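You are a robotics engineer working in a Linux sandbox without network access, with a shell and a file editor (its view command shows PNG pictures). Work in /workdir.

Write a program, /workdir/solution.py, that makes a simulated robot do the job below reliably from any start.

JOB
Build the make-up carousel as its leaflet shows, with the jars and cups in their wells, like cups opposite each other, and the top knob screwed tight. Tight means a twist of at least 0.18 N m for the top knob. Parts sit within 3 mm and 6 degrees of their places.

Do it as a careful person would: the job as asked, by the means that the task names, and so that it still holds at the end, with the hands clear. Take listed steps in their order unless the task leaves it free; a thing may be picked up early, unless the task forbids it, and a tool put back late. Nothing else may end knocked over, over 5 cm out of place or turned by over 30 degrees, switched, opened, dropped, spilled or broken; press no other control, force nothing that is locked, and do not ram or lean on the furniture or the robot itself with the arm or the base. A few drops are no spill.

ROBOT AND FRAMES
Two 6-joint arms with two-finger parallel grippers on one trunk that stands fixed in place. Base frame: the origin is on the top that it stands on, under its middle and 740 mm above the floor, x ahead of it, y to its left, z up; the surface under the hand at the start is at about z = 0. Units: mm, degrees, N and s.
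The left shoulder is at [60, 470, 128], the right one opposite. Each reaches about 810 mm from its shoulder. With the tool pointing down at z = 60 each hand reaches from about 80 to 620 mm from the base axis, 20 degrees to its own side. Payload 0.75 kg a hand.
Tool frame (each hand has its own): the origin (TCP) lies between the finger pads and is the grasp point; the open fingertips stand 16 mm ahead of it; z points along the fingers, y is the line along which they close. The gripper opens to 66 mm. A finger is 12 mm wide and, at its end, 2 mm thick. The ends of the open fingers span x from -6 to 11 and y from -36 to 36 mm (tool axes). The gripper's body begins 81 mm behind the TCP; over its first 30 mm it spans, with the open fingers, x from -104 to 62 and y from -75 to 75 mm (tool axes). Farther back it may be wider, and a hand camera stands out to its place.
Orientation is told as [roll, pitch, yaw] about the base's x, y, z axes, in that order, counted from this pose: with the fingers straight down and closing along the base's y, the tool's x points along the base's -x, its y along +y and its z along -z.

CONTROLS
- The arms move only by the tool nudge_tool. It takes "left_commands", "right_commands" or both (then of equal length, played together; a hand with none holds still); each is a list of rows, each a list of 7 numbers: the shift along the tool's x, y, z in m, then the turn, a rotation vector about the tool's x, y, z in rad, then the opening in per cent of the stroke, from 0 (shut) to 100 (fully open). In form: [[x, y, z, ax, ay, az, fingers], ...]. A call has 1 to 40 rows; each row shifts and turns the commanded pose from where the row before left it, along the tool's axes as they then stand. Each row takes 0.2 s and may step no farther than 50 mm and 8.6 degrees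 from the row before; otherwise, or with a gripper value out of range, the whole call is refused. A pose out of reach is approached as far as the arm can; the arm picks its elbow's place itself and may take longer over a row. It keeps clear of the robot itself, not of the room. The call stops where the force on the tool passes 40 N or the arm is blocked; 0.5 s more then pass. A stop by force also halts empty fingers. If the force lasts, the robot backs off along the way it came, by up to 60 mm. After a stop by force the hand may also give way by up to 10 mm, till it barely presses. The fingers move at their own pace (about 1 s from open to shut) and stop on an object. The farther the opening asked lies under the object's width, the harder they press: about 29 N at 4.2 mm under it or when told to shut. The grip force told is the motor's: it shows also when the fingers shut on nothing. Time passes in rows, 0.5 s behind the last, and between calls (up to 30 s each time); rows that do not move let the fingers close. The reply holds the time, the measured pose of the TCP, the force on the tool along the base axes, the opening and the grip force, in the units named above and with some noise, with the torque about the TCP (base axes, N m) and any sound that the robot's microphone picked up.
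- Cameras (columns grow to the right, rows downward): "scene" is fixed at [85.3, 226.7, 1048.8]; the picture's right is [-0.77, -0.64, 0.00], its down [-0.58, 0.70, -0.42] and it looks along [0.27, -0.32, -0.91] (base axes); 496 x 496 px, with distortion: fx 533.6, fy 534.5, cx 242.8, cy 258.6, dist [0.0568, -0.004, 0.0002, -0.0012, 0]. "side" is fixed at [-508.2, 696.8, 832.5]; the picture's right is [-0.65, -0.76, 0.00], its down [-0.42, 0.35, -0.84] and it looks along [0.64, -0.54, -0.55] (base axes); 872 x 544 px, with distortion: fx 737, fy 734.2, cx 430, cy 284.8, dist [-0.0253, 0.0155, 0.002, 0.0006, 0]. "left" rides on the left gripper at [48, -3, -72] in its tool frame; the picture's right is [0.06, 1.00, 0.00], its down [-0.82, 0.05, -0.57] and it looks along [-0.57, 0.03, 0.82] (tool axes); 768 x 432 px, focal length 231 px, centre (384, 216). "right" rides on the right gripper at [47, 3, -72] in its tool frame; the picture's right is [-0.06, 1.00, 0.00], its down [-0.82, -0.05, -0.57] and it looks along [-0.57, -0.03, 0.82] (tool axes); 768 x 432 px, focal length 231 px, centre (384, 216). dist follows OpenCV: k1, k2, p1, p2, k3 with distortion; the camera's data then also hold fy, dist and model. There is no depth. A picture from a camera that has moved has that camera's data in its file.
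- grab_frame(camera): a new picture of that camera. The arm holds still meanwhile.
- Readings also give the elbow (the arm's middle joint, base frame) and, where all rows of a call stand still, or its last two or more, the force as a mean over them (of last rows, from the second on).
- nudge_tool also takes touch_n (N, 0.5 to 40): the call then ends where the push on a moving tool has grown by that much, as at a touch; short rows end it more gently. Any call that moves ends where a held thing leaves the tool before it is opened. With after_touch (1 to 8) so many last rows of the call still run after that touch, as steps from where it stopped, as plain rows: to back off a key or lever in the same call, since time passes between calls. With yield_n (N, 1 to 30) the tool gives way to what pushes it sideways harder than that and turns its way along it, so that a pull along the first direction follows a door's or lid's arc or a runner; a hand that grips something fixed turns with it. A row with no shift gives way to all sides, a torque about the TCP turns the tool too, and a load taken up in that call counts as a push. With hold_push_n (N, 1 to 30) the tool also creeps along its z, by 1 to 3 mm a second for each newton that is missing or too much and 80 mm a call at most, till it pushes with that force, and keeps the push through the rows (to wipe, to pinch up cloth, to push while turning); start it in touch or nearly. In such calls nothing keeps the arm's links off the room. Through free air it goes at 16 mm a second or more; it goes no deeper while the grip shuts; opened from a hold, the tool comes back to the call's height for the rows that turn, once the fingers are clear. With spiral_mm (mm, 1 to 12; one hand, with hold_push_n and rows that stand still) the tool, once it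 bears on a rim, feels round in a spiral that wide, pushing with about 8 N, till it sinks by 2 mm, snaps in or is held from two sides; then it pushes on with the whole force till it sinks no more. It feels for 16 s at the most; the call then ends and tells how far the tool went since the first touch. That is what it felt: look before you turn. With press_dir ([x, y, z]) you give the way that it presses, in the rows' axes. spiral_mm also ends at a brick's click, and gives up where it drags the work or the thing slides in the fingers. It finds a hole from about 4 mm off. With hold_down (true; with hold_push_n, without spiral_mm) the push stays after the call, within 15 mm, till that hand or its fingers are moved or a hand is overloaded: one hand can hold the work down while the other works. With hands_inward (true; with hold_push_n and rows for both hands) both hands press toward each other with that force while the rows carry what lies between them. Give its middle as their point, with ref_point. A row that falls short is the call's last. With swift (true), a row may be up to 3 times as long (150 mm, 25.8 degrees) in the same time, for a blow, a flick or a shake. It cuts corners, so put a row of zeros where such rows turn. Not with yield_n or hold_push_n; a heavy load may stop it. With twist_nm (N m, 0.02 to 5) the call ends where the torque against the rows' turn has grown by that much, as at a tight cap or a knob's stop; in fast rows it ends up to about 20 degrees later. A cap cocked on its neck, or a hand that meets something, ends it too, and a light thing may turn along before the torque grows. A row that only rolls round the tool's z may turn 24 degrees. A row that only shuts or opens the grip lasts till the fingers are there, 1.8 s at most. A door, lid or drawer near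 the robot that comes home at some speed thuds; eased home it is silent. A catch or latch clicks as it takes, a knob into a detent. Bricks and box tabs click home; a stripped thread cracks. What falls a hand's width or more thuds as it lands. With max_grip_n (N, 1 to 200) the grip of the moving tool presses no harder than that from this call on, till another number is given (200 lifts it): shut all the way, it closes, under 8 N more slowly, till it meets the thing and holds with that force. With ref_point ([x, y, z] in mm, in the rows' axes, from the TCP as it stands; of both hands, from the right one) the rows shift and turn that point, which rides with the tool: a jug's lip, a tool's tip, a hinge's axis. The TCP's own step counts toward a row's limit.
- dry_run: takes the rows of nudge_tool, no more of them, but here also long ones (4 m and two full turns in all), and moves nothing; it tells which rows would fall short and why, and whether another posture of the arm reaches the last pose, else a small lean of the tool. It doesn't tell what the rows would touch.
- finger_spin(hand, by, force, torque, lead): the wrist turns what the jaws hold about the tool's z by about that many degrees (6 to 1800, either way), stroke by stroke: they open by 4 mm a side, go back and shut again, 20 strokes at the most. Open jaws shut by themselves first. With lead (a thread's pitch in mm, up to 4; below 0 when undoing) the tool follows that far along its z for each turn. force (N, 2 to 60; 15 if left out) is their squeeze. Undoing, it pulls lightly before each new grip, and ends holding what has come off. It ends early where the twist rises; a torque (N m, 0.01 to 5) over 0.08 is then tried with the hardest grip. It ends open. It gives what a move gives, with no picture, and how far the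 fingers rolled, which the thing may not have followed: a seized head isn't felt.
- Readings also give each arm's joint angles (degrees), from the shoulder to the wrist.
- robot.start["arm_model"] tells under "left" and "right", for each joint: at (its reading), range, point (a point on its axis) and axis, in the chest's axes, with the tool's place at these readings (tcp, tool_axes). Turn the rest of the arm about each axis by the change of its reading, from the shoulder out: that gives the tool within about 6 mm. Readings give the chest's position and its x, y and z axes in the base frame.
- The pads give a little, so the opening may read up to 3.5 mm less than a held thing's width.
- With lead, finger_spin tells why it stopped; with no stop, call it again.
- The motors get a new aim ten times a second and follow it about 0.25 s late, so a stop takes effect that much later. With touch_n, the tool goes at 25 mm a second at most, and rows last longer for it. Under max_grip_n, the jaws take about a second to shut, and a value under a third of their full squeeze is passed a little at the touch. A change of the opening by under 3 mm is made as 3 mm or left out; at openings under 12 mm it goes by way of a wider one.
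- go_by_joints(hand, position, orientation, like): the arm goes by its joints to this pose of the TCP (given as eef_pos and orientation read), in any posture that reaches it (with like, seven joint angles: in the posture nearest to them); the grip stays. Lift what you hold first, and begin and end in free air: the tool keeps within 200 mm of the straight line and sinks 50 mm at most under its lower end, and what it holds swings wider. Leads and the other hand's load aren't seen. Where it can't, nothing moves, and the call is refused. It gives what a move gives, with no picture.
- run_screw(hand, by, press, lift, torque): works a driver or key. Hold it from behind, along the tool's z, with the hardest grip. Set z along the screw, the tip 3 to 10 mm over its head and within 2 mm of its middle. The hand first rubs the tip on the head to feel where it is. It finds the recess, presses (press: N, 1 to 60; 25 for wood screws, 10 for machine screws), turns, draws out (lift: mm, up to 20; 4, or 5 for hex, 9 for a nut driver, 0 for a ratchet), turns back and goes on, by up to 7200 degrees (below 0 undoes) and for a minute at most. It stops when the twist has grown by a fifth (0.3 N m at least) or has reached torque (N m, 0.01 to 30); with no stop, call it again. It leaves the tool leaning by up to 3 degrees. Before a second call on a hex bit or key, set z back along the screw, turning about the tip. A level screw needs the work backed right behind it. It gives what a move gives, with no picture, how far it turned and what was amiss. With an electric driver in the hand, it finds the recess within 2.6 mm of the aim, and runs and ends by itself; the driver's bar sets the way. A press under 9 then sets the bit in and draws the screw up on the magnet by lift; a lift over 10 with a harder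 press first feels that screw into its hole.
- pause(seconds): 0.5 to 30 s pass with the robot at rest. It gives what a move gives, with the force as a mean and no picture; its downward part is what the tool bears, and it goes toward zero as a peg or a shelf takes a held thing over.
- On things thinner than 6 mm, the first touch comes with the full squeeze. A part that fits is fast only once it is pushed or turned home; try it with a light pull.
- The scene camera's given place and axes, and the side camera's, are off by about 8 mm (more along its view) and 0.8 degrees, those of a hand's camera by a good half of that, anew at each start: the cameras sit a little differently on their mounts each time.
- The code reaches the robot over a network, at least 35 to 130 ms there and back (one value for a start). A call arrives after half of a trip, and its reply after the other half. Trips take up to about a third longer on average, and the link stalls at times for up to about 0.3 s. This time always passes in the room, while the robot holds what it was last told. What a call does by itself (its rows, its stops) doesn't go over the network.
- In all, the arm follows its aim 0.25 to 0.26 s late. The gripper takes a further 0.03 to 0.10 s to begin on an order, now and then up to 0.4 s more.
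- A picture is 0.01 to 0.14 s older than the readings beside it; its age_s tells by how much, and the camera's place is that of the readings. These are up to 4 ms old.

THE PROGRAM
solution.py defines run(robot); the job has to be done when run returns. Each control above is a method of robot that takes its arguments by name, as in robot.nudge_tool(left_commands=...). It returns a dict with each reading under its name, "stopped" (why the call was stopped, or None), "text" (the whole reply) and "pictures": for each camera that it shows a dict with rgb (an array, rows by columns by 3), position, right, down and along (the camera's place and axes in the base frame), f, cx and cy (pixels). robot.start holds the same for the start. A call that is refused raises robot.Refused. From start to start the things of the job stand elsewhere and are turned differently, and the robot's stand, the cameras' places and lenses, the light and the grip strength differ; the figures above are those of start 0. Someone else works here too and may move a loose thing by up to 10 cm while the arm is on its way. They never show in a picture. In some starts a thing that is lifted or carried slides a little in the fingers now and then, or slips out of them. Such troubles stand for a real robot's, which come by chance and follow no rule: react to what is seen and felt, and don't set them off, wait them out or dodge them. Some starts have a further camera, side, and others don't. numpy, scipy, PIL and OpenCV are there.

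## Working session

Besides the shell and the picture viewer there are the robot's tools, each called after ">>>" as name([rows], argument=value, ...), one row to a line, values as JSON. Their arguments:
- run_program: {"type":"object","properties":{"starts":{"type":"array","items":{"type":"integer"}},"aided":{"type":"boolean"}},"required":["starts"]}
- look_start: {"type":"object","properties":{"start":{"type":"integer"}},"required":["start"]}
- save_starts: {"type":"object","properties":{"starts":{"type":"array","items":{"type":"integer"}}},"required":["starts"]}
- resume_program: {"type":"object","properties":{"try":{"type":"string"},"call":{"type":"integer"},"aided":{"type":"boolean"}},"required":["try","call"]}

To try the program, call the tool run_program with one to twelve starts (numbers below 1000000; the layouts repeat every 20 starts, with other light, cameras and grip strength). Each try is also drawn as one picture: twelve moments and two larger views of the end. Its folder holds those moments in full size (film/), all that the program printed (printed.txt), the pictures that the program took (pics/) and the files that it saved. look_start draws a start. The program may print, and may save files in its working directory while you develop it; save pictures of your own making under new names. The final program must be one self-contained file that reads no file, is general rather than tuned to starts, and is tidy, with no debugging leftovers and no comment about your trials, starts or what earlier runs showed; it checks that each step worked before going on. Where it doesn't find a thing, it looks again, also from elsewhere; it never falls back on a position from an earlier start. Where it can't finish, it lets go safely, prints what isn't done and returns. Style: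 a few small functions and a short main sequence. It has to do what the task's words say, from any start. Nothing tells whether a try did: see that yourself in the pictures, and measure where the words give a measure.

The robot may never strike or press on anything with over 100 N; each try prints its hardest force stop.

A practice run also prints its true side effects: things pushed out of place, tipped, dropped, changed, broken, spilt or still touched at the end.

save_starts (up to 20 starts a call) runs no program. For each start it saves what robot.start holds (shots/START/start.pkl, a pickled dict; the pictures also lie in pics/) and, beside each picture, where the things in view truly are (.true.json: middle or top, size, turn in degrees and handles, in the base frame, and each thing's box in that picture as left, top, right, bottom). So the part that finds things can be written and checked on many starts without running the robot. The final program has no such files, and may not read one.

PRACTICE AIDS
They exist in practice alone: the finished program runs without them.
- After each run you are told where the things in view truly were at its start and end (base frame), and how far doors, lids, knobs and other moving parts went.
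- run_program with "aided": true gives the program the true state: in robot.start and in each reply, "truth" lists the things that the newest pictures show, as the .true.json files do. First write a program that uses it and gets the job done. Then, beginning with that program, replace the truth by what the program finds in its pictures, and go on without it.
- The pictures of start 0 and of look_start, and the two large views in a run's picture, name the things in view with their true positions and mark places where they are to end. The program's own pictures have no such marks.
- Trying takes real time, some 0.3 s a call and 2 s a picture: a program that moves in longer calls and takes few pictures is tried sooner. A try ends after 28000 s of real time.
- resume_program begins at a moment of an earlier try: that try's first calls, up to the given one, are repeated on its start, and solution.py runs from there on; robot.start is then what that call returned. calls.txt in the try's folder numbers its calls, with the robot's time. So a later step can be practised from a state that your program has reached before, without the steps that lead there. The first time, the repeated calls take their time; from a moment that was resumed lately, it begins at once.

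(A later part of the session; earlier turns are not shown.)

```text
truly, at the start (base frame, mm): carousel foot middle [425.0, -93.0, 91.0], turned 158.0 degrees; bearing ring middle [170.0, 192.0, 5.0], turned 73.0 degrees; spacer sleeve middle [473.0, 285.0, 16.0], turned -26.0 degrees; collar middle [272.0, -23.0, 13.0], turned -90.0 degrees; large tier middle [425.0, 140.0, 39.0], turned -90.0 degrees; small tier middle [440.0, -285.0, 29.0], turned -90.0 degrees; divider middle [365.0, -435.0, 31.0], turned -90.0 degrees; powder jar middle [280.0, 45.0, 23.0], turned -90.0 degrees; tall cup middle [290.0, -215.0, 27.0], turned -90.0 degrees; divider middle [410.0, -435.0, 31.0], turned -90.0 degrees; powder jar middle [280.0, 110.0, 23.0], turned -90.0 degrees; low cup middle [299.0, -84.0, 21.0], turned -116.0 degrees; divider middle [455.0, -435.0, 31.0], turned -90.0 degrees; powder jar middle [280.0, 175.0, 23.0], turned -90.0 degrees; tall cup middle [164.0, -383.0, 19.0], turned -68.0 degrees; divider middle [500.0, -435.0, 31.0], turned -90.0 degrees
truly, at the end (base frame, mm): carousel foot middle [157.0, -2.0, 83.0], turned 111.0 degrees; bearing ring middle [158.0, -2.0, 19.0], turned 46.0 degrees; spacer sleeve middle [158.0, -2.0, 94.0], turned -87.0 degrees; collar middle [157.0, -3.0, 148.0], turned -102.0 degrees; large tier middle [157.0, -3.0, 55.0], turned 178.0 degrees; small tier middle [157.0, -2.0, 123.0], turned -91.0 degrees; divider middle [154.0, -52.0, 48.0], turned 88.0 degrees; powder jar middle [116.0, -42.0, 42.0], turned -86.0 degrees; tall cup middle [128.0, 29.0, 125.0], turned 4.0 degrees; divider middle [206.0, -5.0, 48.0], turned 178.0 degrees; powder jar middle [119.0, 38.0, 42.0], turned 160.0 degrees; low cup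 middle [188.0, 28.0, 119.0], turned -133.0 degrees; divider middle [158.0, 47.0, 48.0], turned -92.0 degrees; powder jar middle [195.0, -44.0, 42.0], turned -79.0 degrees; tall cup middle [187.0, -32.0, 125.0], turned -156.0 degrees; divider middle [108.0, -1.0, 48.0], turned -2.0 degrees
0.0 -0.0] 0.89 1.00
   settle 2 [-0.3 -0.3 4.3]
   grip 28.80 33.40
 stroke 0.68 176.51 ft 0.06
   sight #838 [-0.0 -0.5 -0.6 0.1 -0.1 -0.0] 0.88 1.00
   settle 2 [0.1 0.2 1.8]
   grip 28.10 33.20
 stroke 0.67 175.90 ft 0.08
   sight #856 [0.3 -0.0 -0.7 0.1 -0.0 -0.0] 0.91 1.00
   settle 2 [-0.2 0.1 0.3]
   grip 28.40 32.70
 stroke 0.78 175.24 ft 0.06
   sight #874 [-0.4 -0.9 -0.5 0.1 -0.1 -0.0] 0.85 1.00
   settle 2 [-0.4 0.0 2.5]
   grip 28.80 33.00
 stroke 0.73 174.78 ft 0.05
   sight #892 [-0.1 0.1 -0.5 0.1 -0.1 0.0] 0.87 1.00
   settle 4 [0.1 0.7 0.9]
   grip 28.40 33.00
 stroke 0.72 174.28 ft 0.05
   sight #912 [0.1 0.0 -0.7 0.1 -0.1 0.0] 0.94 1.00
   settle 2 [-0.8 0.1 2.9]
   grip 28.80 33.50
 stroke 0.75 173.55 ft 0.07
   sight #930 [-0.2 0.0 -0.5 0.1 -0.1 0.0] 0.84 1.00
   settle 2 [0.6 -0.5 2.1]
   grip 28.10 32.90
 stroke 2.51 173.02 ft 0.31
   base #951 [0.4 -2.6 0.2 0.0 0.0 -0.5] 0.92 0.36
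   sight #951 [-0.4 2.3 -0.2 -0.0 0.1 0.0] 0.83 1.00
The carousel is built and its knob is tight.



................................................................................................................................................................................................................................................................................................................................................................................................................................................................................................................................................................................................................................................................................................................................................................................................................................................................................................................................................................................................................................................................................................................................................................................................................................................
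SUMMARY t 1910.3 cpu 111 steps 20
550#261 held divider [1.9 0.1 -4.3 -0.3 3.3 -0.3] 1.00
653#309 held divider [1.7 0.1 -4.1 -0.3 3.0 -0.1] 1.00
1045#495 pick small tier: the right arm was stopped: stopped in row 6 (right hand): the held thing left the tool; the commanded pose is

start 106: the program ran to its end; ended at 1902 s after 983 calls; force stops 0; side effects: none; picture: runs/032_start106/film.png
truly, at the start (base frame, mm): carousel foot middle [429.0, 36.0, 91.0], turned 161.0 degrees; bearing ring middle [179.0, 291.0, 5.0], turned -30.0 degrees; spacer sleeve middle [471.0, 404.0, 16.0], turned 115.0 degrees; collar middle [275.0, 93.0, 13.0], turned 138.0 degrees; large tier middle [425.0, 240.0, 39.0], turned -90.0 degrees; small tier middle [440.0, -185.0, 29.0], turned -90.0 degrees; divider middle [365.0, -335.0, 31.0], turned -90.0 degrees; powder jar middle [280.0, 145.0, 23.0], turned -90.0 degrees; tall cup middle [290.0, -115.0, 27.0], turned -90.0 degrees; divider middle [410.0, -335.0, 31.0], turned -90.0 degrees; powder jar middle [271.0, 206.0, 23.0], turned 85.0 degrees; low cup middle [321.0, -191.0, 21.0], turned -38.0 degrees; divider middle [455.0, -335.0, 31.0], turned -90.0 degrees; powder jar middle [280.0, 275.0, 23.0], turned -90.0 degrees; tall cup middle [234.0, -268.0, 24.0], turned 118.0 degrees; divider middle [500.0, -335.0, 31.0], turned -90.0 degrees
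truly, at the end (base frame, mm): carousel foot middle [162.0, -5.0, 83.0], turned 50.0 degrees; bearing ring middle [163.0, -4.0, 19.0], turned 166.0 degrees; spacer sleeve middle [162.0, -4.0, 94.0], turned -66.0 degrees; collar middle [162.0, -4.0, 148.0], turned 55.0 degrees; large tier middle [163.0, -5.0, 55.0], turned -100.0 degrees; small tier middle [162.0, -4.0, 123.0], turned -11.0 degrees; divider middle [211.0, -14.0, 48.0], turned 170.0 degrees; powder jar middle [117.0, -37.0, 42.0], turned -174.0 degrees; tall cup middle [139.0, 32.0, 125.0], turned -27.0 degrees; divider middle [153.0, -56.0, 48.0], turned -100.0 degrees; powder jar middle [194.0, -51.0, 42.0], turned -71.0 degrees; low cup middle [199.0, 20.0, 119.0], turned -45.0 degrees; divider middle [171.0, 43.0, 48.0], turned -100.0 degrees; powder jar middle [208.0, 26.0, 42.0], turned -138.0 degrees; tall cup middle [186.0, -39.0, 125.0], turned 70.0 degrees; divider middle [113.0, 3.0, 48.0], turned 170.0 degrees
3 175.53 ft 0.08
   sight #828 [-0.3 -0.3 -0.4 0.0 0.0 0.0] 0.91 1.00
   settle 4 [0.3 -0.4 3.8]
   grip 29.00 33.10
 stroke 0.65 175.15 ft 0.08
   sight #848 [0.2 0.0 -0.5 -0.0 0.0 0.0] 0.92 1.00
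   settle 3 [0.9 0.3 1.3]
   grip 28.20 33.30
 stroke 0.90 174.68 ft 0.07
   sight #892 [-0.1 -0.3 -0.6 -0.0 0.0 0.0] 0.89 1.00
   settle 2 [0.1 0.8 2.5]
   grip 29.00 33.20
 stroke 0.80 174.04 ft 0.08
   sight #930 [0.1 -0.0 -0.5 -0.0 -0.0 0.0] 0.85 1.00
   settle 2 [-0.3 0.0 1.7]
   grip 28.30 33.30
 stroke 0.78 173.50 ft 0.06
   sight #948 [-0.2 0.1 -0.6 -0.0 0.0 -0.0] 0.95 1.00
   settle 2 [-0.3 -0.1 3.0]
   grip 28.90 33.00
 stroke 0.76 172.87 ft 0.09
   sight #966 [0.0 -0.1 -0.6 -0.0 -0.0 -0.0] 0.92 1.00
   settle 2 [-0.0 0.5 1.3]
   grip 28.20 33.00
 stroke 2.27 172.22 ft 0.32
   base #978 [-0.2 -1.4 -0.3 -0.0 0.0 -1.5] 0.91 0.31
   sight #978 [0.2 1.4 -0.2 -0.0 -0.0 0.0] 0.95 1.00
The carousel is built and its knob is tight.



................................................................................................................................................................................................................................................................................................................................................................................................................................................................................................................................................................................................................................................................................................................................................................................................................................................................................................................................................................................................................................................................................................................................................................................................................................................
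SUMMARY t 1902.0 cpu 126 steps 20
222#97 held foot [-3.0 -1.0 -0.3 -0.6 1.8 0.0] 0.91
380#174 held divider [0.8 -0.3 -4.1 0.3 1.2 -0.2] 1.00
424#198 held divider [0.8 3.5 1.7 0.7 -0.9 0.7] 0.76
526#244 held divider [0.9 -0.4 -4.0 0.5 1.3 -0.2] 0.96
600#282 held divider [-1.1 0.3 -2.8 -0.3 -1.3 0.0] 1.00
1274#615 rearrange top knob [273.6 -46.3 8.0] 0.00

start 107: the program ran to its end; ended at 2169 s after 1049 calls; force stops 0; side effects: none; picture: runs/032_start107/film.png
truly, at the start (base frame, mm): carousel foot middle [418.0, 33.0, 91.0], turned -165.0 degrees; bearing ring middle [359.0, 388.0, 13.0], turned -109.0 degrees; spacer sleeve middle [423.0, 421.0, 16.0], turned -46.0 degrees; collar middle [282.0, 44.0, 13.0], turned 157.0 degrees; large tier middle [425.0, 240.0, 39.0], turned -90.0 degrees; small tier middle [440.0, -185.0, 29.0], turned -90.0 degrees; divider middle [365.0, -335.0, 31.0], turned -90.0 degrees; powder jar middle [280.0, 145.0, 23.0], turned -90.0 degrees; tall cup middle [332.0, -123.0, 27.0], turned -125.0 degrees; divider middle [410.0, -335.0, 31.0], turned -90.0 degrees; powder jar middle [280.0, 210.0, 23.0], turned -90.0 degrees; low cup middle [290.0, -183.0, 21.0], turned -90.0 degrees; divider middle [455.0, -335.0, 31.0], turned -90.0 degrees; powder jar middle [280.0, 275.0, 23.0], turned -90.0 degrees; tall cup middle [210.0, -334.0, 17.0], turned -97.0 degrees; divider middle [500.0, -335.0, 31.0], turned -90.0 degrees
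truly, at the end (base frame, mm): carousel foot middle [163.0, 2.0, 83.0], turned 89.0 degrees; bearing ring middle [162.0, 2.0, 19.0], turned -166.0 degrees; spacer sleeve middle [162.0, 1.0, 94.0], turned -144.0 degrees; collar middle [163.0, 2.0, 148.0], turned 29.0 degrees; large tier middle [162.0, 2.0, 55.0], turned 121.0 degrees; small tier middle [162.0, 2.0, 123.0], turned -61.0 degrees; divider middle [188.0, -41.0, 48.0], turned 121.0 degrees; powder jar middle [109.0, 15.0, 42.0], turned 136.0 degrees; tall cup middle [174.0, 43.0, 125.0], turned -114.0 degrees; divider middle [120.0, -23.0, 48.0], turned -149.0 degrees; powder jar middle [149.0, -52.0, 42.0], turned 64.0 degrees; low cup middle [203.0, -9.0, 119.0], turned 13.0 degrees; divider middle [205.0, 27.0, 48.0], turned -149.0 degrees; powder jar middle [176.0, 56.0, 42.0], turned 22.0 degrees; tall cup middle [150.0, -39.0, 125.0], turned -85.0 degrees; divider middle [137.0, 45.0, 48.0], turned -59.0 degrees
settle 2 [-0.2 0.3 1.7]
   grip 28.80 32.40
 stroke 0.73 174.73 ft 0.08
   sight #974 [0.3 0.2 -0.5 -0.1 0.0 -0.0] 0.86 1.00
   settle 2 [-0.0 0.2 3.9]
   grip 28.30 33.30
 stroke 0.55 174.25 ft 0.06
   sight #992 [-0.4 0.0 -0.7 -0.1 0.2 0.0] 0.91 1.00
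   settle 2 [0.1 0.8 3.1]
   grip 29.00 33.20
 stroke 0.64 173.54 ft 0.06
   sight #1010 [-0.1 0.2 -0.7 -0.1 0.1 0.0] 0.92 1.00
   settle 2 [0.3 0.5 3.2]
   grip 28.30 32.70
 stroke 0.79 172.84 ft 0.10
   sight #1028 [0.0 0.6 -0.4 -0.1 0.1 -0.0] 0.87 1.00
   settle 2 [-0.4 0.1 3.6]
   grip 28.90 32.80
 stroke 2.40 172.47 ft 0.34
   base #1044 [-0.8 2.2 -0.0 0.1 -0.0 -0.1] 0.85 0.33
   sight #1044 [0.9 -1.9 -0.1 0.1 0.0 -0.0] 0.88 1.00
The carousel is built and its knob is tight.



................................................................................................................................................................................................................................................................................................................................................................................................................................................................................................................................................................................................................................................................................................................................................................................................................................................................................................................................................................................................................................................................................................................................................................................................................................................
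SUMMARY t 2168.7 cpu 190 steps 20
227#97 held foot [-2.6 -1.0 -0.2 -0.5 1.6 -0.0] 0.92
396#174 held divider [-0.6 -0.0 -3.4 -0.1 -0.9 -0.1] 0.90
555#248 held divider [-0.7 -0.0 -3.3 -0.1 -0.8 -0.3] 0.96
836#379 pick powder jar: the powder jar is no longer there
1075#499 heard insert spacer sleeve heard: thud
1076#500 insert spacer sleeve: the left arm was stopped: stopped in row 22 (left hand): the held thing left the tool; the commanded pose is n
1320#626 rearrange tall cup [227.4 -338.6 16.8] 90.99
1370#645 rearrange tall cup [372.9 -45.2 25.7] 89.91

start 108: the program ran to its end; ended at 2012 s after 996 calls; force stops 0; side effects: none; picture: runs/032_start108/film.png
truly, at the start (base frame, mm): carousel foot middle [437.0, -33.0, 91.0], turned -96.0 degrees; bearing ring middle [350.0, 340.0, 13.0], turned -90.0 degrees; spacer sleeve middle [478.0, 368.0, 16.0], turned -95.0 degrees; collar middle [272.0, 27.0, 13.0], turned -90.0 degrees; large tier middle [425.0, 190.0, 39.0], turned -90.0 degrees; small tier middle [440.0, -235.0, 29.0], turned -90.0 degrees; divider middle [365.0, -385.0, 31.0], turned -90.0 degrees; powder jar middle [295.0, 83.0, 23.0], turned -163.0 degrees; tall cup middle [281.0, -125.0, 27.0], turned -177.0 degrees; divider middle [410.0, -385.0, 31.0], turned -90.0 degrees; powder jar middle [280.0, 160.0, 23.0], turned -90.0 degrees; low cup middle [298.0, -215.0, 21.0], turned 171.0 degrees; divider middle [455.0, -385.0, 31.0], turned -90.0 degrees; powder jar middle [280.0, 225.0, 23.0], turned -90.0 degrees; tall cup middle [299.0, -437.0, 27.0], turned 67.0 degrees; divider middle [500.0, -385.0, 31.0], turned -90.0 degrees
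truly, at the end (base frame, mm): carousel foot middle [158.0, 0.0, 83.0], turned -149.0 degrees; bearing ring middle [159.0, 0.0, 19.0], turned 123.0 degrees; spacer sleeve middle [158.0, 0.0, 94.0], turned 105.0 degrees; collar middle [159.0, -1.0, 148.0], turned 85.0 degrees; large tier middle [159.0, -1.0, 55.0], turned -92.0 degrees; small tier middle [158.0, 0.0, 123.0], turned -1.0 degrees; divider middle [208.0, -2.0, 48.0], turned 178.0 degrees; powder jar middle [196.0, -42.0, 42.0], turned -150.0 degrees; tall cup middle [189.0, 29.0, 125.0], turned 168.0 degrees; divider middle [161.0, 50.0, 48.0], turned -92.0 degrees; powder jar middle [200.0, 38.0, 42.0], turned 13.0 degrees; low cup middle [129.0, 30.0, 119.0], turned -98.0 degrees; divider middle [108.0, 1.0, 48.0], turned -2.0 degrees; powder jar middle [117.0, -39.0, 42.0], turned 174.0 degrees; tall cup middle [128.0, -30.0, 125.0], turned 112.0 degrees; divider middle [158.0, -50.0, 48.0], turned -92.0 degrees
0 21.80
 stroke 0.69 175.90 ft 0.08
   sight #868 [-0.1 -0.1 -0.4 0.0 0.0 0.0] 0.90 1.00
   settle 2 [-0.0 -0.1 -1.5]
   grip 28.90 22.10
 stroke 0.59 175.53 ft 0.08
   sight #886 [0.1 -0.2 -0.6 -0.0 -0.0 -0.0] 0.92 1.00
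   settle 2 [-0.1 0.3 0.6]
   grip 28.60 22.10
 stroke 0.75 174.88 ft 0.07
   sight #904 [0.1 -0.3 -0.9 -0.0 0.0 -0.0] 0.91 1.00
   settle 2 [0.1 0.5 -0.1]
   grip 28.90 21.60
 stroke 0.60 173.98 ft 0.07
   sight #922 [-0.3 0.2 -0.5 0.0 0.0 0.0] 0.90 1.00
   settle 2 [0.4 -0.1 1.1]
   grip 28.90 21.90
 stroke 0.61 173.48 ft 0.07
   sight #940 [-0.0 0.1 -0.4 0.0 -0.0 0.0] 0.89 1.00
   settle 2 [0.3 -0.6 2.0]
   grip 28.90 21.50
 stroke 0.58 173.10 ft 0.09
   sight #958 [-0.2 -0.3 -0.7 0.0 -0.1 0.0] 0.88 1.00
   settle 2 [0.0 0.8 2.3]
   grip 29.10 22.10
 stroke 0.62 172.41 ft 0.07
   sight #976 [0.1 -0.1 -0.5 0.0 -0.0 -0.0] 0.88 1.00
   settle 2 [-0.0 -0.6 3.4]
   grip 28.30 22.20
 stroke 2.37 171.91 ft 0.34
   base #991 [-0.2 -2.0 -0.3 -0.1 0.0 -0.9] 0.94 0.34
   sight #991 [0.3 1.8 0.0 -0.1 -0.0 0.0] 0.90 1.00
The carousel is built and its knob is tight.



................................................................................................................................................................................................................................................................................................................................................................................................................................................................................................................................................................................................................................................................................................................................................................................................................................................................................................................................................................................................................................................................................................................................................................................................................................................
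SUMMARY t 2011.8 cpu 110 steps 20
440#204 held divider [0.1 -0.3 -4.5 0.4 0.0 0.2] 1.00
976#456 pick powder jar: the powder jar is no longer there
1075#514 held powder jar [-0.6 0.1 -4.6 0.5 -0.1 -0.0] 0.94

start 109: the program ran to its end; ended at 1816 s after 896 calls; force stops 0; side effects: none; picture: runs/032_start109/film.png
truly, at the start (base frame, mm): carousel foot middle [450.0, 2.0, 91.0], turned -89.0 degrees; bearing ring middle [130.0, 223.0, 5.0], turned -97.0 degrees; spacer sleeve middle [440.0, 390.0, 16.0], turned -90.0 degrees; collar middle [331.0, 84.0, 13.0], turned 19.0 degrees; large tier middle [425.0, 240.0, 39.0], turned -90.0 degrees; small tier middle [397.0, -193.0, 29.0], turned 172.0 degrees; divider middle [365.0, -335.0, 31.0], turned -90.0 degrees; powder jar middle [273.0, -47.0, 23.0], turned -13.0 degrees; tall cup middle [290.0, -115.0, 27.0], turned -90.0 degrees; divider middle [410.0, -335.0, 31.0], turned -90.0 degrees; powder jar middle [280.0, 210.0, 23.0], turned -90.0 degrees; low cup middle [285.0, -196.0, 21.0], turned -160.0 degrees; divider middle [455.0, -335.0, 31.0], turned -90.0 degrees; powder jar middle [280.0, 275.0, 23.0], turned -90.0 degrees; tall cup middle [286.0, -362.0, 27.0], turned 51.0 degrees; divider middle [500.0, -335.0, 31.0], turned -90.0 degrees
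truly, at the end (base frame, mm): carousel foot middle [158.0, -3.0, 83.0], turned -37.0 degrees; bearing ring middle [158.0, -3.0, 19.0], turned -98.0 degrees; spacer sleeve middle [158.0, -3.0, 94.0], turned -174.0 degrees; collar middle [158.0, -3.0, 148.0], turned -67.0 degrees; large tier middle [158.0, -3.0, 55.0], turned 56.0 degrees; small tier middle [158.0, -3.0, 123.0], turned -124.0 degrees; divider middle [186.0, 39.0, 48.0], turned -124.0 degrees; powder jar middle [169.0, -57.0, 42.0], turned -53.0 degrees; tall cup middle [150.0, 39.0, 125.0], turned -48.0 degrees; divider middle [117.0, 24.0, 48.0], turned -34.0 degrees; powder jar middle [213.0, 8.0, 42.0], turned -37.0 degrees; low cup middle [200.0, 5.0, 119.0], turned 170.0 degrees; divider middle [131.0, -44.0, 48.0], turned 56.0 degrees; powder jar middle [103.0, -14.0, 42.0], turned 142.0 degrees; tall cup middle [167.0, -45.0, 125.0], turned 134.0 degrees; divider middle [199.0, -30.0, 48.0], turned -34.0 degrees
-0.1 -0.0 0.0] 0.94 1.00
   settle 2 [-0.2 0.0 1.9]
   grip 28.30 26.80
 stroke 0.60 175.63 ft 0.07
   sight #761 [-0.2 -0.1 -0.5 -0.1 0.0 0.0] 0.90 1.00
   settle 2 [0.1 0.2 4.1]
   grip 29.00 26.60
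 stroke 0.55 175.17 ft 0.08
   sight #779 [0.1 0.2 -0.3 -0.1 -0.0 0.0] 0.93 1.00
   settle 2 [-0.5 0.6 2.1]
   grip 28.40 27.30
 stroke 0.55 174.85 ft 0.06
   sight #797 [-0.0 0.0 -0.8 -0.1 -0.0 0.0] 0.90 1.00
   settle 2 [-0.1 0.0 3.4]
   grip 29.00 26.70
 stroke 0.86 174.04 ft 0.06
   sight #818 [0.1 -0.5 -0.7 -0.1 -0.1 0.0] 0.94 1.00
   settle 2 [-0.3 0.1 1.8]
   grip 28.30 26.90
 stroke 0.63 173.37 ft 0.07
   sight #836 [-0.1 -0.2 -0.3 -0.1 0.0 -0.0] 0.92 1.00
   settle 2 [-0.8 -0.1 2.9]
   grip 29.00 27.10
 stroke 0.60 173.02 ft 0.08
   sight #854 [0.1 -0.2 -0.8 -0.1 -0.0 -0.0] 0.92 1.00
   settle 2 [-0.4 -0.4 0.2]
   grip 28.30 27.30
 stroke 0.74 172.26 ft 0.06
   sight #872 [-0.4 -0.3 -0.4 -0.1 0.0 -0.0] 0.96 1.00
   settle 3 [-0.3 -0.7 3.4]
   grip 29.00 27.10
 stroke 2.26 171.82 ft 0.34
   base #891 [0.4 -1.1 -0.6 -0.0 0.1 -0.4] 0.91 0.32
   sight #891 [-0.2 1.3 -0.7 -0.1 0.1 0.0] 0.88 1.00
The carousel is built and its knob is tight.



................................................................................................................................................................................................................................................................................................................................................................................................................................................................................................................................................................................................................................................................................................................................................................................................................................................................................................................................................................................................................................................................................................................................................................................................................................................
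SUMMARY t 1815.7 cpu 99 steps 20
222#97 held foot [2.6 0.7 -0.0 0.4 -1.5 -0.1] 0.86
427#202 held divider [0.4 0.4 -3.5 -0.7 0.5 0.4] 0.93

start 110: the program ran to its end; ended at 2263 s after 1145 calls; force stops 0; side effects: none; picture: runs/032_start110/film.png
truly, at the start (base frame, mm): carousel foot middle [390.0, 15.0, 91.0], turned -90.0 degrees; bearing ring middle [129.0, 243.0, 5.0], turned 57.0 degrees; spacer sleeve middle [383.0, 432.0, 16.0], turned 101.0 degrees; collar middle [326.0, -130.0, 13.0], turned 170.0 degrees; large tier middle [425.0, 240.0, 39.0], turned -90.0 degrees; small tier middle [433.0, -204.0, 29.0], turned 6.0 degrees; divider middle [365.0, -335.0, 31.0], turned -90.0 degrees; powder jar middle [280.0, 145.0, 23.0], turned -90.0 degrees; tall cup middle [273.0, -239.0, 27.0], turned -135.0 degrees; divider middle [410.0, -335.0, 31.0], turned -90.0 degrees; powder jar middle [280.0, 210.0, 23.0], turned -90.0 degrees; low cup middle [290.0, -183.0, 21.0], turned -90.0 degrees; divider middle [455.0, -335.0, 31.0], turned -90.0 degrees; powder jar middle [280.0, 275.0, 23.0], turned -90.0 degrees; tall cup middle [171.0, -301.0, 19.0], turned -88.0 degrees; divider middle [500.0, -335.0, 31.0], turned -90.0 degrees
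truly, at the end (base frame, mm): carousel foot middle [163.0, 10.0, 83.0], turned 163.0 degrees; bearing ring middle [164.0, 10.0, 19.0], turned 79.0 degrees; spacer sleeve middle [164.0, 10.0, 94.0], turned 175.0 degrees; collar middle [163.0, 10.0, 148.0], turned -115.0 degrees; large tier middle [163.0, 9.0, 55.0], turned 94.0 degrees; small tier middle [163.0, 10.0, 123.0], turned 95.0 degrees; divider middle [114.0, 6.0, 48.0], turned 4.0 degrees; powder jar middle [199.0, 51.0, 42.0], turned 20.0 degrees; tall cup middle [131.0, 37.0, 125.0], turned -35.0 degrees; divider middle [160.0, 59.0, 48.0], turned -85.0 degrees; powder jar middle [121.0, 45.0, 42.0], turned -30.0 degrees; low cup middle [136.0, -23.0, 119.0], turned -80.0 degrees; divider middle [214.0, 13.0, 48.0], turned -176.0 degrees; powder jar middle [206.0, -28.0, 42.0], turned -90.0 degrees; tall cup middle [197.0, -18.0, 125.0], turned -8.0 degrees; divider middle [168.0, -42.0, 48.0], turned -86.0 degrees
e 2 [-0.1 -0.4 -1.5]
   grip 28.90 32.60
 stroke 0.67 173.57 ft 0.11
   sight #1090 [0.2 -0.2 -0.5 -0.0 0.0 0.0] 0.90 1.00
   settle 3 [-0.8 0.1 0.9]
   grip 27.90 33.00
 stroke 0.68 173.08 ft 0.07
   sight #1109 [0.0 -0.2 -0.6 -0.0 -0.0 0.0] 0.86 1.00
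   settle 2 [-0.4 0.4 2.7]
   grip 28.90 32.70
 stroke 0.64 172.44 ft 0.07
   sight #1127 [-0.1 0.4 -0.7 0.1 0.1 -0.0] 0.87 1.00
   settle 2 [0.5 -0.0 -0.5]
   grip 28.20 32.90
 stroke 2.29 171.77 ft 0.29
   base #1140 [-0.6 -2.8 -0.4 -0.0 0.0 -1.3] 0.91 0.34
   sight #1140 [0.8 2.4 0.1 -0.1 0.1 -0.0] 0.90 1.00
The carousel is built and its knob is tight.



................................................................................................................................................................................................................................................................................................................................................................................................................................................................................................................................................................................................................................................................................................................................................................................................................................................................................................................................................................................................................................................................................................................................................................................................................................................
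SUMMARY t 2263.4 cpu 185 steps 20
222#97 held foot [-2.4 -1.4 -0.1 -0.8 2.0 0.1] 0.92
289#130 misplaced bearing ring [-0.1 -0.6 -2.5 -6.1 -2.0 -0.0]
289#130 rearrange bearing ring [160.8 8.6 11.5] 6.38
339#153 pick bearing ring: the bearing ring is no longer there
417#200 pick bearing ring: the bearing ring is no longer there
506#250 pick bearing ring: the bearing ring is no longer there
595#300 pick bearing ring: the bearing ring is no longer there
679#347 pick bearing ring: the bearing ring is no longer there
951#485 held divider [-0.4 0.8 -7.1 -0.8 -0.4 -0.4] 1.00
1027#522 held divider [1.1 2.0 -6.8 -2.4 1.4 -0.0] 1.00
1142#570 held divider [1.0 1.7 -6.7 -2.3 1.0 0.2] 0.97

start 111: the program ran to its end; ended at 1895 s after 937 calls; force stops 0; side effects: none; picture: runs/032_start111/film.png
truly, at the start (base frame, mm): carousel foot middle [390.0, 15.0, 91.0], turned -90.0 degrees; bearing ring middle [163.0, 337.0, 5.0], turned 121.0 degrees; spacer sleeve middle [424.0, 425.0, 16.0], turned -66.0 degrees; collar middle [272.0, 77.0, 13.0], turned -90.0 degrees; large tier middle [425.0, 240.0, 39.0], turned -90.0 degrees; small tier middle [440.0, -185.0, 29.0], turned -90.0 degrees; divider middle [365.0, -335.0, 31.0], turned -90.0 degrees; powder jar middle [288.0, 280.0, 23.0], turned -85.0 degrees; tall cup middle [289.0, -125.0, 27.0], turned -115.0 degrees; divider middle [410.0, -335.0, 31.0], turned -90.0 degrees; powder jar middle [275.0, 186.0, 23.0], turned -15.0 degrees; low cup middle [277.0, -214.0, 21.0], turned 10.0 degrees; divider middle [455.0, -335.0, 31.0], turned -90.0 degrees; powder jar middle [368.0, 117.0, 23.0], turned 12.0 degrees; tall cup middle [297.0, -364.0, 27.0], turned -40.0 degrees; divider middle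 [500.0, -335.0, 31.0], turned -90.0 degrees
truly, at the end (base frame, mm): carousel foot middle [163.0, -2.0, 83.0], turned 165.0 degrees; bearing ring middle [163.0, -2.0, 19.0], turned -180.0 degrees; spacer sleeve middle [163.0, -2.0, 94.0], turned 144.0 degrees; collar middle [163.0, -2.0, 148.0], turned -45.0 degrees; large tier middle [163.0, -3.0, 55.0], turned -61.0 degrees; small tier middle [163.0, -2.0, 123.0], turned -64.0 degrees; divider middle [188.0, -46.0, 48.0], turned 119.0 degrees; powder jar middle [177.0, 51.0, 42.0], turned 30.0 degrees; tall cup middle [177.0, 39.0, 125.0], turned -105.0 degrees; divider middle [120.0, -27.0, 48.0], turned -150.0 degrees; powder jar middle [109.0, 13.0, 42.0], turned -170.0 degrees; low cup middle [204.0, -15.0, 119.0], turned -71.0 degrees; divider middle [207.0, 22.0, 48.0], turned -151.0 degrees; powder jar middle [148.0, -56.0, 42.0], turned 124.0 degrees; tall cup middle [149.0, -41.0, 125.0], turned 12.0 degrees; divider middle [138.0, 41.0, 48.0], turned 119.0 degrees
#772 [-0.1 0.3 -0.3 0.1 0.2 0.0] 0.88 1.00
   settle 2 [0.7 0.3 2.2]
   grip 29.10 29.20
 stroke 0.77 176.52 ft 0.07
   sight #790 [0.1 -0.3 -0.6 0.1 0.1 0.0] 0.86 1.00
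   settle 2 [0.8 -0.3 0.1]
   grip 28.30 29.00
 stroke 0.77 175.92 ft 0.06
   sight #808 [-0.1 -0.1 -0.7 0.0 0.1 -0.0] 0.87 1.00
   settle 2 [0.0 -0.2 3.0]
   grip 29.10 29.00
 stroke 0.75 175.19 ft 0.06
   sight #826 [0.3 -0.0 -0.4 0.1 0.1 0.0] 0.88 1.00
   settle 3 [-0.1 0.7 1.9]
   grip 28.30 29.60
 stroke 0.78 174.79 ft 0.08
   sight #845 [-0.3 0.6 -0.9 0.0 0.1 0.0] 0.91 1.00
   settle 2 [0.9 -0.2 0.3]
   grip 28.90 28.90
 stroke 0.72 173.92 ft 0.06
   sight #863 [0.2 -0.3 -0.4 0.0 0.1 0.0] 0.89 1.00
   settle 2 [0.0 0.1 2.6]
   grip 28.30 28.70
 stroke 0.77 173.54 ft 0.07
   sight #881 [-0.1 0.1 -0.3 0.1 0.1 0.0] 0.91 1.00
   settle 2 [0.4 -0.1 0.1]
   grip 28.90 28.80
 stroke 0.81 173.22 ft 0.09
   sight #919 [0.1 -0.1 -1.1 0.0 0.1 -0.0] 0.88 1.00
   settle 2 [0.5 -0.3 1.9]
   grip 28.30 29.10
 stroke 2.34 172.11 ft 0.29
   base #932 [0.3 0.5 -0.3 0.0 0.0 -1.5] 0.89 0.31
   sight #932 [0.3 -0.2 -0.2 0.0 0.1 0.0] 0.97 1.00
The carousel is built and its knob is tight.



................................................................................................................................................................................................................................................................................................................................................................................................................................................................................................................................................................................................................................................................................................................................................................................................................................................................................................................................................................................................................................................................................................................................................................................................................................................
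SUMMARY t 1894.7 cpu 111 steps 20
424#196 held divider [1.5 3.1 -1.3 2.0 -0.4 -0.5] 0.98
1302#623 rearrange top knob [272.5 -48.4 8.0] 0.00
```

```bash
cd /workdir/runs; grep -n -B12 -A26 "^STEP 7" 032_start101/printed.txt | cut -c1-170; grep -n "insert \[" 032_start101/printed.txt
```

```text
120-   move [0.4 -0.9 -0.7] [1.3 0.3 -1.2]
121-   grip 2.90 33.10
122- insert [137.4 -38.7 28.0] yaw 59.03
123-   held 2.9 #290 [0.4 0.5 -0.9 1.0 -1.4 0.1] 0.63 0.52
124-   base #290 [0.7 0.5 -0.0 -0.0 0.0 0.2] 0.75 0.44
125-   settle 7 [0.4 0.0 1.0]
126-   move [0.4 0.3 2.7] [-0.3 -1.5 -0.2]
127-   move [-2.9 -1.1 -0.5] [-0.7 -2.5 0.5]
128-   move [-7.6 -0.9 1.6] [-2.0 -7.1 3.4]
129-   move [-6.9 3.3 7.4] [-4.1 -6.5 8.8]
130-   base #304 [2.4 5.4 0.2 0.1 -0.0 -5.6] 0.84 0.45
131-   seated #304 [1.4 -0.4 2.0 1.1 -0.6 0.5] 0.51 0.93
132:STEP 7 call 306 t 648.20
133- plan powder jar -8.00 0 cpu 7.40
134- pick powder jar left [288.8 44.0 8.0] tilt 0.00 lean 24.00 yaw 0.08 t 648.20
135-   sight #313 [0.7 -0.1 -1.9 -0.0 0.0 -0.0] 0.90 1.00
136-   settle 1 [-0.5 0.2 1.9]
137-   sight #316 [-0.1 0.3 -1.1 -0.0 0.0 -0.0] 0.96 1.00
138-   move [-0.5 -0.4 2.1] [-2.3 0.9 -0.3]
139-   grip 32.00 19.60
140- insert [221.3 18.3 28.0] yaw 8.58
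141-   held 32.0 #323 [0.1 0.1 0.2 -0.1 -0.2 -0.0] 0.90 0.65
142-   base #323 [1.0 -1.9 -0.5 -0.1 0.1 0.1] 0.89 0.41
143-   settle 2 [-0.1 -0.5 0.7]
144-   move [-0.0 -0.4 -0.4] [0.8 1.0 -0.6]
145-   move [-0.7 0.8 0.3] [-1.0 1.0 -0.5]
146-   base #330 [-0.4 -0.0 -0.6 -0.1 0.0 1.4] 0.79 0.66
147-   seated #330 [0.1 -0.4 0.7 1.1 0.5 0.0] 0.77 1.00
148-STEP 8 call 332 t 703.00
149- plan powder jar -7.83 0 cpu 4.73
150- pick powder jar right [279.2 109.9 8.0] tilt 0.00 lean 24.00 yaw 40.00 t 703.00
151-   sight #339 [-0.8 0.4 -0.5 -0.0 0.0 -0.0] 0.81 1.00
152-   settle 4 [0.6 0.1 -2.3]
153-   sight #345 [0.5 0.9 0.3 0.1 -0.2 -0.0] 0.91 1.00
154-   move [-0.3 0.5 -0.0] [0.7 4.2 -1.1]
155-   grip 32.00 17.80
156- insert [176.5 -47.2 28.0] yaw 100.56
157-   held 32.0 #352 [0.2 -0.3 0.2 0.2 0.4 0.0] 0.97 0.68
158-   base #352 [-0.7 2.3 0.2 0.1 -0.0 -0.5] 0.57 0.28
24: insert [162.6 3.0 14.0] yaw -74.00
41: insert [163.4 2.4 24.0] yaw -34.41
56: insert [175.7 -45.7 28.0] yaw -74.58
74: insert [210.7 16.7 28.0] yaw 15.30
98: insert [138.1 -40.5 28.0] yaw 59.99
122: insert [137.4 -38.7 28.0] yaw 59.03
140: insert [221.3 18.3 28.0] yaw 8.58
156: insert [176.5 -47.2 28.0] yaw 100.56
172: insert [154.7 65.0 28.0] yaw -79.29
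203: insert [153.6 62.8 28.0] yaw -78.14
219: insert [166.7 6.0 86.0] yaw 5.36
236: insert [165.4 7.5 102.0] yaw 76.83
251: insert [207.5 17.2 106.0] yaw 12.71
267: insert [122.8 -2.0 106.0] yaw 13.45
283: insert [175.6 -33.8 106.0] yaw 103.08
299: insert [155.0 50.9 106.0] yaw 104.12
315: insert [165.0 8.1 144.0] yaw -134.59
344: insert [166.3 7.4 160.0] yaw -52.69
```

```bash
cd /workdir/runs; grep -n -A200 "^STEP 17" 032_start104/printed.txt | grep -v "settle\|grip" | cut -c1-170 | head -120
```

```text
300:STEP 17 call 577 t 1158.50
301- plan collar -7.98 0 cpu 1.24
302- pick collar left [268.4 76.5 8.0] tilt 0.00 lean 12.00 yaw 20.00 t 1158.50
303-   sight #584 [0.3 -0.2 -1.3 0.0 -0.0 -0.0] 0.86 1.00
305-   sight #587 [0.0 -0.1 -0.2 0.0 -0.1 -0.0] 0.90 1.00
306-   move [-0.2 -0.5 0.5] [1.7 -2.2 3.2]
308- insert [163.3 -2.4 144.0] yaw -21.86
309-   held 22.4 #594 [-0.2 0.3 1.1 -1.5 0.6 0.0] 0.81 0.66
310-   base #594 [-0.6 -1.6 -0.1 0.0 0.0 1.3] 0.78 0.24
312-   move [-0.9 0.2 -2.7] [-0.6 2.8 -2.1]
313-   move [-0.2 0.0 2.8] [2.3 -5.5 7.5]
314-   base #606 [0.1 0.4 -0.2 -0.1 -0.1 0.4] 0.74 0.36
315-   seated #606 [0.7 -1.3 -0.3 -4.4 -6.7 -0.0] 0.63 1.00
316-!! 1223#610 misplaced collar [0.7 -1.3 -0.3 -4.4 -6.7 -0.0]
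317- plan collar -7.66 0 cpu 1.95
318- pick collar left [163.5 -4.9 143.7] tilt 8.01 lean 0.00 yaw -40.46 t 1223.60
319-   sight #614 [-0.4 0.0 -1.4 5.0 6.8 0.1] 0.83 1.00
321-   sight #618 [-0.3 -0.1 -0.1 0.1 0.0 0.0] 0.83 1.00
322-   move [0.8 -1.3 -2.0] [0.4 -5.0 1.4]
324- insert [162.8 -3.7 144.0] yaw -40.42
325-   held 22.8 #625 [0.4 0.0 1.5 1.8 -0.1 0.0] 0.89 0.65
326-   base #625 [-0.0 -0.4 -0.2 -0.0 -0.0 0.5] 0.89 0.30
328-   move [0.7 -0.6 -0.6] [0.2 0.8 -0.7]
329-   move [1.1 -0.8 2.2] [1.9 -2.2 7.1]
330-   base #637 [0.1 0.1 -0.1 -0.0 -0.0 -0.0] 0.71 0.39
331-   seated #637 [0.5 0.1 -0.6 0.5 1.2 -0.0] 0.84 1.00
332-STEP 18 call 639 t 1273.40
333- plan top knob -1.33 0 cpu 0.26
334- pick top knob right [285.8 -76.1 8.0] tilt 0.00 lean 0.00 yaw -0.01 t 1273.40
335-   sight #646 [1.0 1.2 -1.2 -0.0 0.1 -0.0] 0.88 1.00
337-   sight #649 [0.1 0.3 -0.2 -0.0 0.1 -0.0] 0.84 1.00
338-   move [-0.4 0.4 1.0] [-0.4 -0.2 -1.0]
340- insert [162.9 -3.9 160.0] yaw 99.94
341-   held 28.7 #656 [0.2 0.3 -0.5 -0.3 -0.2 -0.0] 0.95 0.66
342-   base #656 [0.1 1.1 -0.2 -0.0 0.1 -0.9] 0.91 0.25
344-   move [-0.0 0.6 1.9] [0.9 3.5 1.6]
345-   move [0.5 -0.1 1.7] [1.3 0.8 1.9]
346-   move [0.1 -0.5 1.2] [0.4 1.0 5.1]
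347-   base #663 [-0.1 -1.3 -0.3 0.0 0.0 0.0] 0.96 0.33
348-   seated #663 [-0.1 0.4 -0.9 0.2 -0.1 -0.0] 0.90 1.00
349-STEP 19 call 665 t 1327.70
350-   base #669 [0.5 0.8 -0.2 -0.1 -0.0 1.0] 0.93 0.30
351-   sight #670 [-0.2 0.6 -0.9 0.0 -0.0 -0.0] 0.83 1.00
354- stroke 0.92 179.07 ft 0.09
355-   sight #699 [-0.0 -1.2 -0.8 0.1 0.1 0.0] 0.95 1.00
358- stroke 0.68 178.30 ft 0.07
359-   sight #720 [0.4 -0.6 -0.8 0.1 0.1 0.0] 0.94 1.00
362- stroke 0.64 177.53 ft 0.08
363-   sight #739 [0.9 -1.3 -0.6 0.1 0.1 -0.0] 0.89 1.00
366- stroke 0.75 176.90 ft 0.06
367-   sight #758 [1.0 -1.2 -0.1 0.1 0.1 -0.0] 0.92 1.00
370- stroke 0.71 176.79 ft 0.06
371-   sight #778 [0.4 -0.9 -0.8 0.1 0.1 -0.0] 0.88 1.00
374- stroke 0.79 176.01 ft 0.07
375-   sight #797 [0.9 -0.9 -0.7 0.0 0.0 -0.0] 0.88 1.00
378- stroke 0.67 175.33 ft 0.07
379-   sight #816 [-0.3 -0.5 -0.5 0.1 0.1 -0.0] 0.88 1.00
382- stroke 0.69 174.88 ft 0.08
383-   sight #837 [1.4 -1.4 -0.6 -0.0 0.0 -0.0] 0.93 1.00
386- stroke 0.67 174.24 ft 0.09
387-   sight #856 [-0.1 -0.2 -0.6 -0.0 -0.0 0.0] 0.90 1.00
390- stroke 0.70 173.61 ft 0.09
391-   sight #875 [0.6 -0.8 -0.7 0.0 0.1 -0.0] 0.88 1.00
394- stroke 0.66 172.96 ft 0.10
395-   sight #894 [0.4 -0.8 -0.4 0.0 0.0 -0.0] 0.88 1.00
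398- stroke 0.74 172.58 ft 0.07
399-   sight #915 [0.2 -0.7 -0.5 0.0 0.1 0.0] 0.95 1.00
402- stroke 2.35 172.08 ft 0.38
403-   base #934 [2.1 -5.8 0.0 0.0 0.0 -2.6] 0.31 0.40
404-!! 1819#934 stroke: the top knob is not tight
405-Trouble: the top knob is not tight.
406-survey 14 pictures [241.5 -403.5] [520.5 433.5]
407-   base #978 [1.1 -0.6 0.0 -0.0 0.0 3.8] 0.23 0.33
408-   sight #979 [0.1 0.5 0.0 -0.1 -0.0 0.0] 0.88 1.00
411- stroke 2.61 172.10 ft 0.35
412-   base #991 [2.1 -1.8 0.1 0.0 -0.0 -0.4] 0.22 0.31
413-!! 1903#991 stroke: the top knob is not tight
414-Trouble: the top knob is not tight.
415-survey 14 pictures [241.5 -403.5] [520.5 433.5]
416-   base #1035 [-1.2 -5.7 -0.3 0.0 0.0 -3.0] 0.24 0.39
417-   sight #1036 [1.5 -0.2 -0.2 -0.1 -0.1 -0.0] 0.89 1.00
420- stroke 3.02 171.87 ft 0.43
421-   base #1045 [1.2 -2.0 -0.0 -0.0 0.0 -1.2] 0.25 0.31
422-!! 1986#1045 stroke: the top knob is not tight
423-Trouble: the top knob is not tight.
424-survey 14 pictures [241.5 -403.5] [520.5 433.5]
425-   base #1089 [1.7 -2.2 0.2 0.0 -0.0 -0.2] 0.22 0.34
426-   sight #1090 [-0.2 -0.2 0.1 -0.1 -0.0 0.0] 0.90 1.00
429- stroke 2.39 171.95 ft 0.34
430-   base #1102 [0.7 -1.2 -0.1 0.0 0.0 -0.8] 0.25 0.29
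431-!! 2072#1102 stroke: the top knob is not tight
432-Trouble: the top knob is not tight.
433-survey 14 pictures [241.5 -403.5] [520.5 433.5]
434-   base #1146 [5.6 -2.5 -0.3 -0.0 0.0 -2.2] 0.24 0.40
435-   sight #1147 [0.3 -0.2 -0.1 -0.0 -0.1 0.0] 0.92 1.00
438- stroke 2.20 171.82 ft 0.33
439-   base #1159 [0.9 -4.2 0.0 0.0 -0.0 -1.0] 0.24 0.35
440-!! 2156#1159 stroke: the top knob is not tight
441-Trouble: the top knob is not tight.
442-survey 14 pictures [241.5 -403.5] [520.5 433.5]
443-   base #1203 [1.6 -0.2 -0.0 -0.0 0.0 0.8] 0.22 0.32
444-   sight #1204 [-0.4 0.1 0.1 -0.1 -0.0 0.0] 0.88 1.00
447-!! 2245#1221 stroke: the right arm was stopped: stopped in row 3 (right hand): the held thing left the tool; the commanded pose is 
448-Trouble: the right arm was stopped: stopped in row 3 (right hand): the held thing left the tool; the commanded pose is now the measured one.
449-survey 14 pictures [241.5 -403.5] [520.5 433.5]
450-   base #1266 [3.3 -0.8 -0.3 -0.1 0.0 -3.4] 0.73 0.35
451-   sight #1267 [-4.2 2.9 0.1 -0.0 0.0 0.0] 0.41 1.00
452-!! 2312#1267 survey: the top knob is not on the post
453-Trouble: the top knob is not on the post.
454-survey 14 pictures [241.5 -403.5] [520.5 433.5]
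455-   base #1314 [-0.2 -1.2 -0.2 -0.0 0.0 -4.5] 0.66 0.32
456-   sight #1315 [-0.8 4.5 -0.0 -0.0 -0.0 -0.0] 0.29 1.00
457-!! 2382#1315 survey: the top knob is not on the post
458-Trouble: the top knob is not on the post.
459-Not done: tightening the knob.
460-
461-
462-
463-......................................................................................................................................................................
464-SUMMARY t 2390.5 cpu 110 steps 20
```

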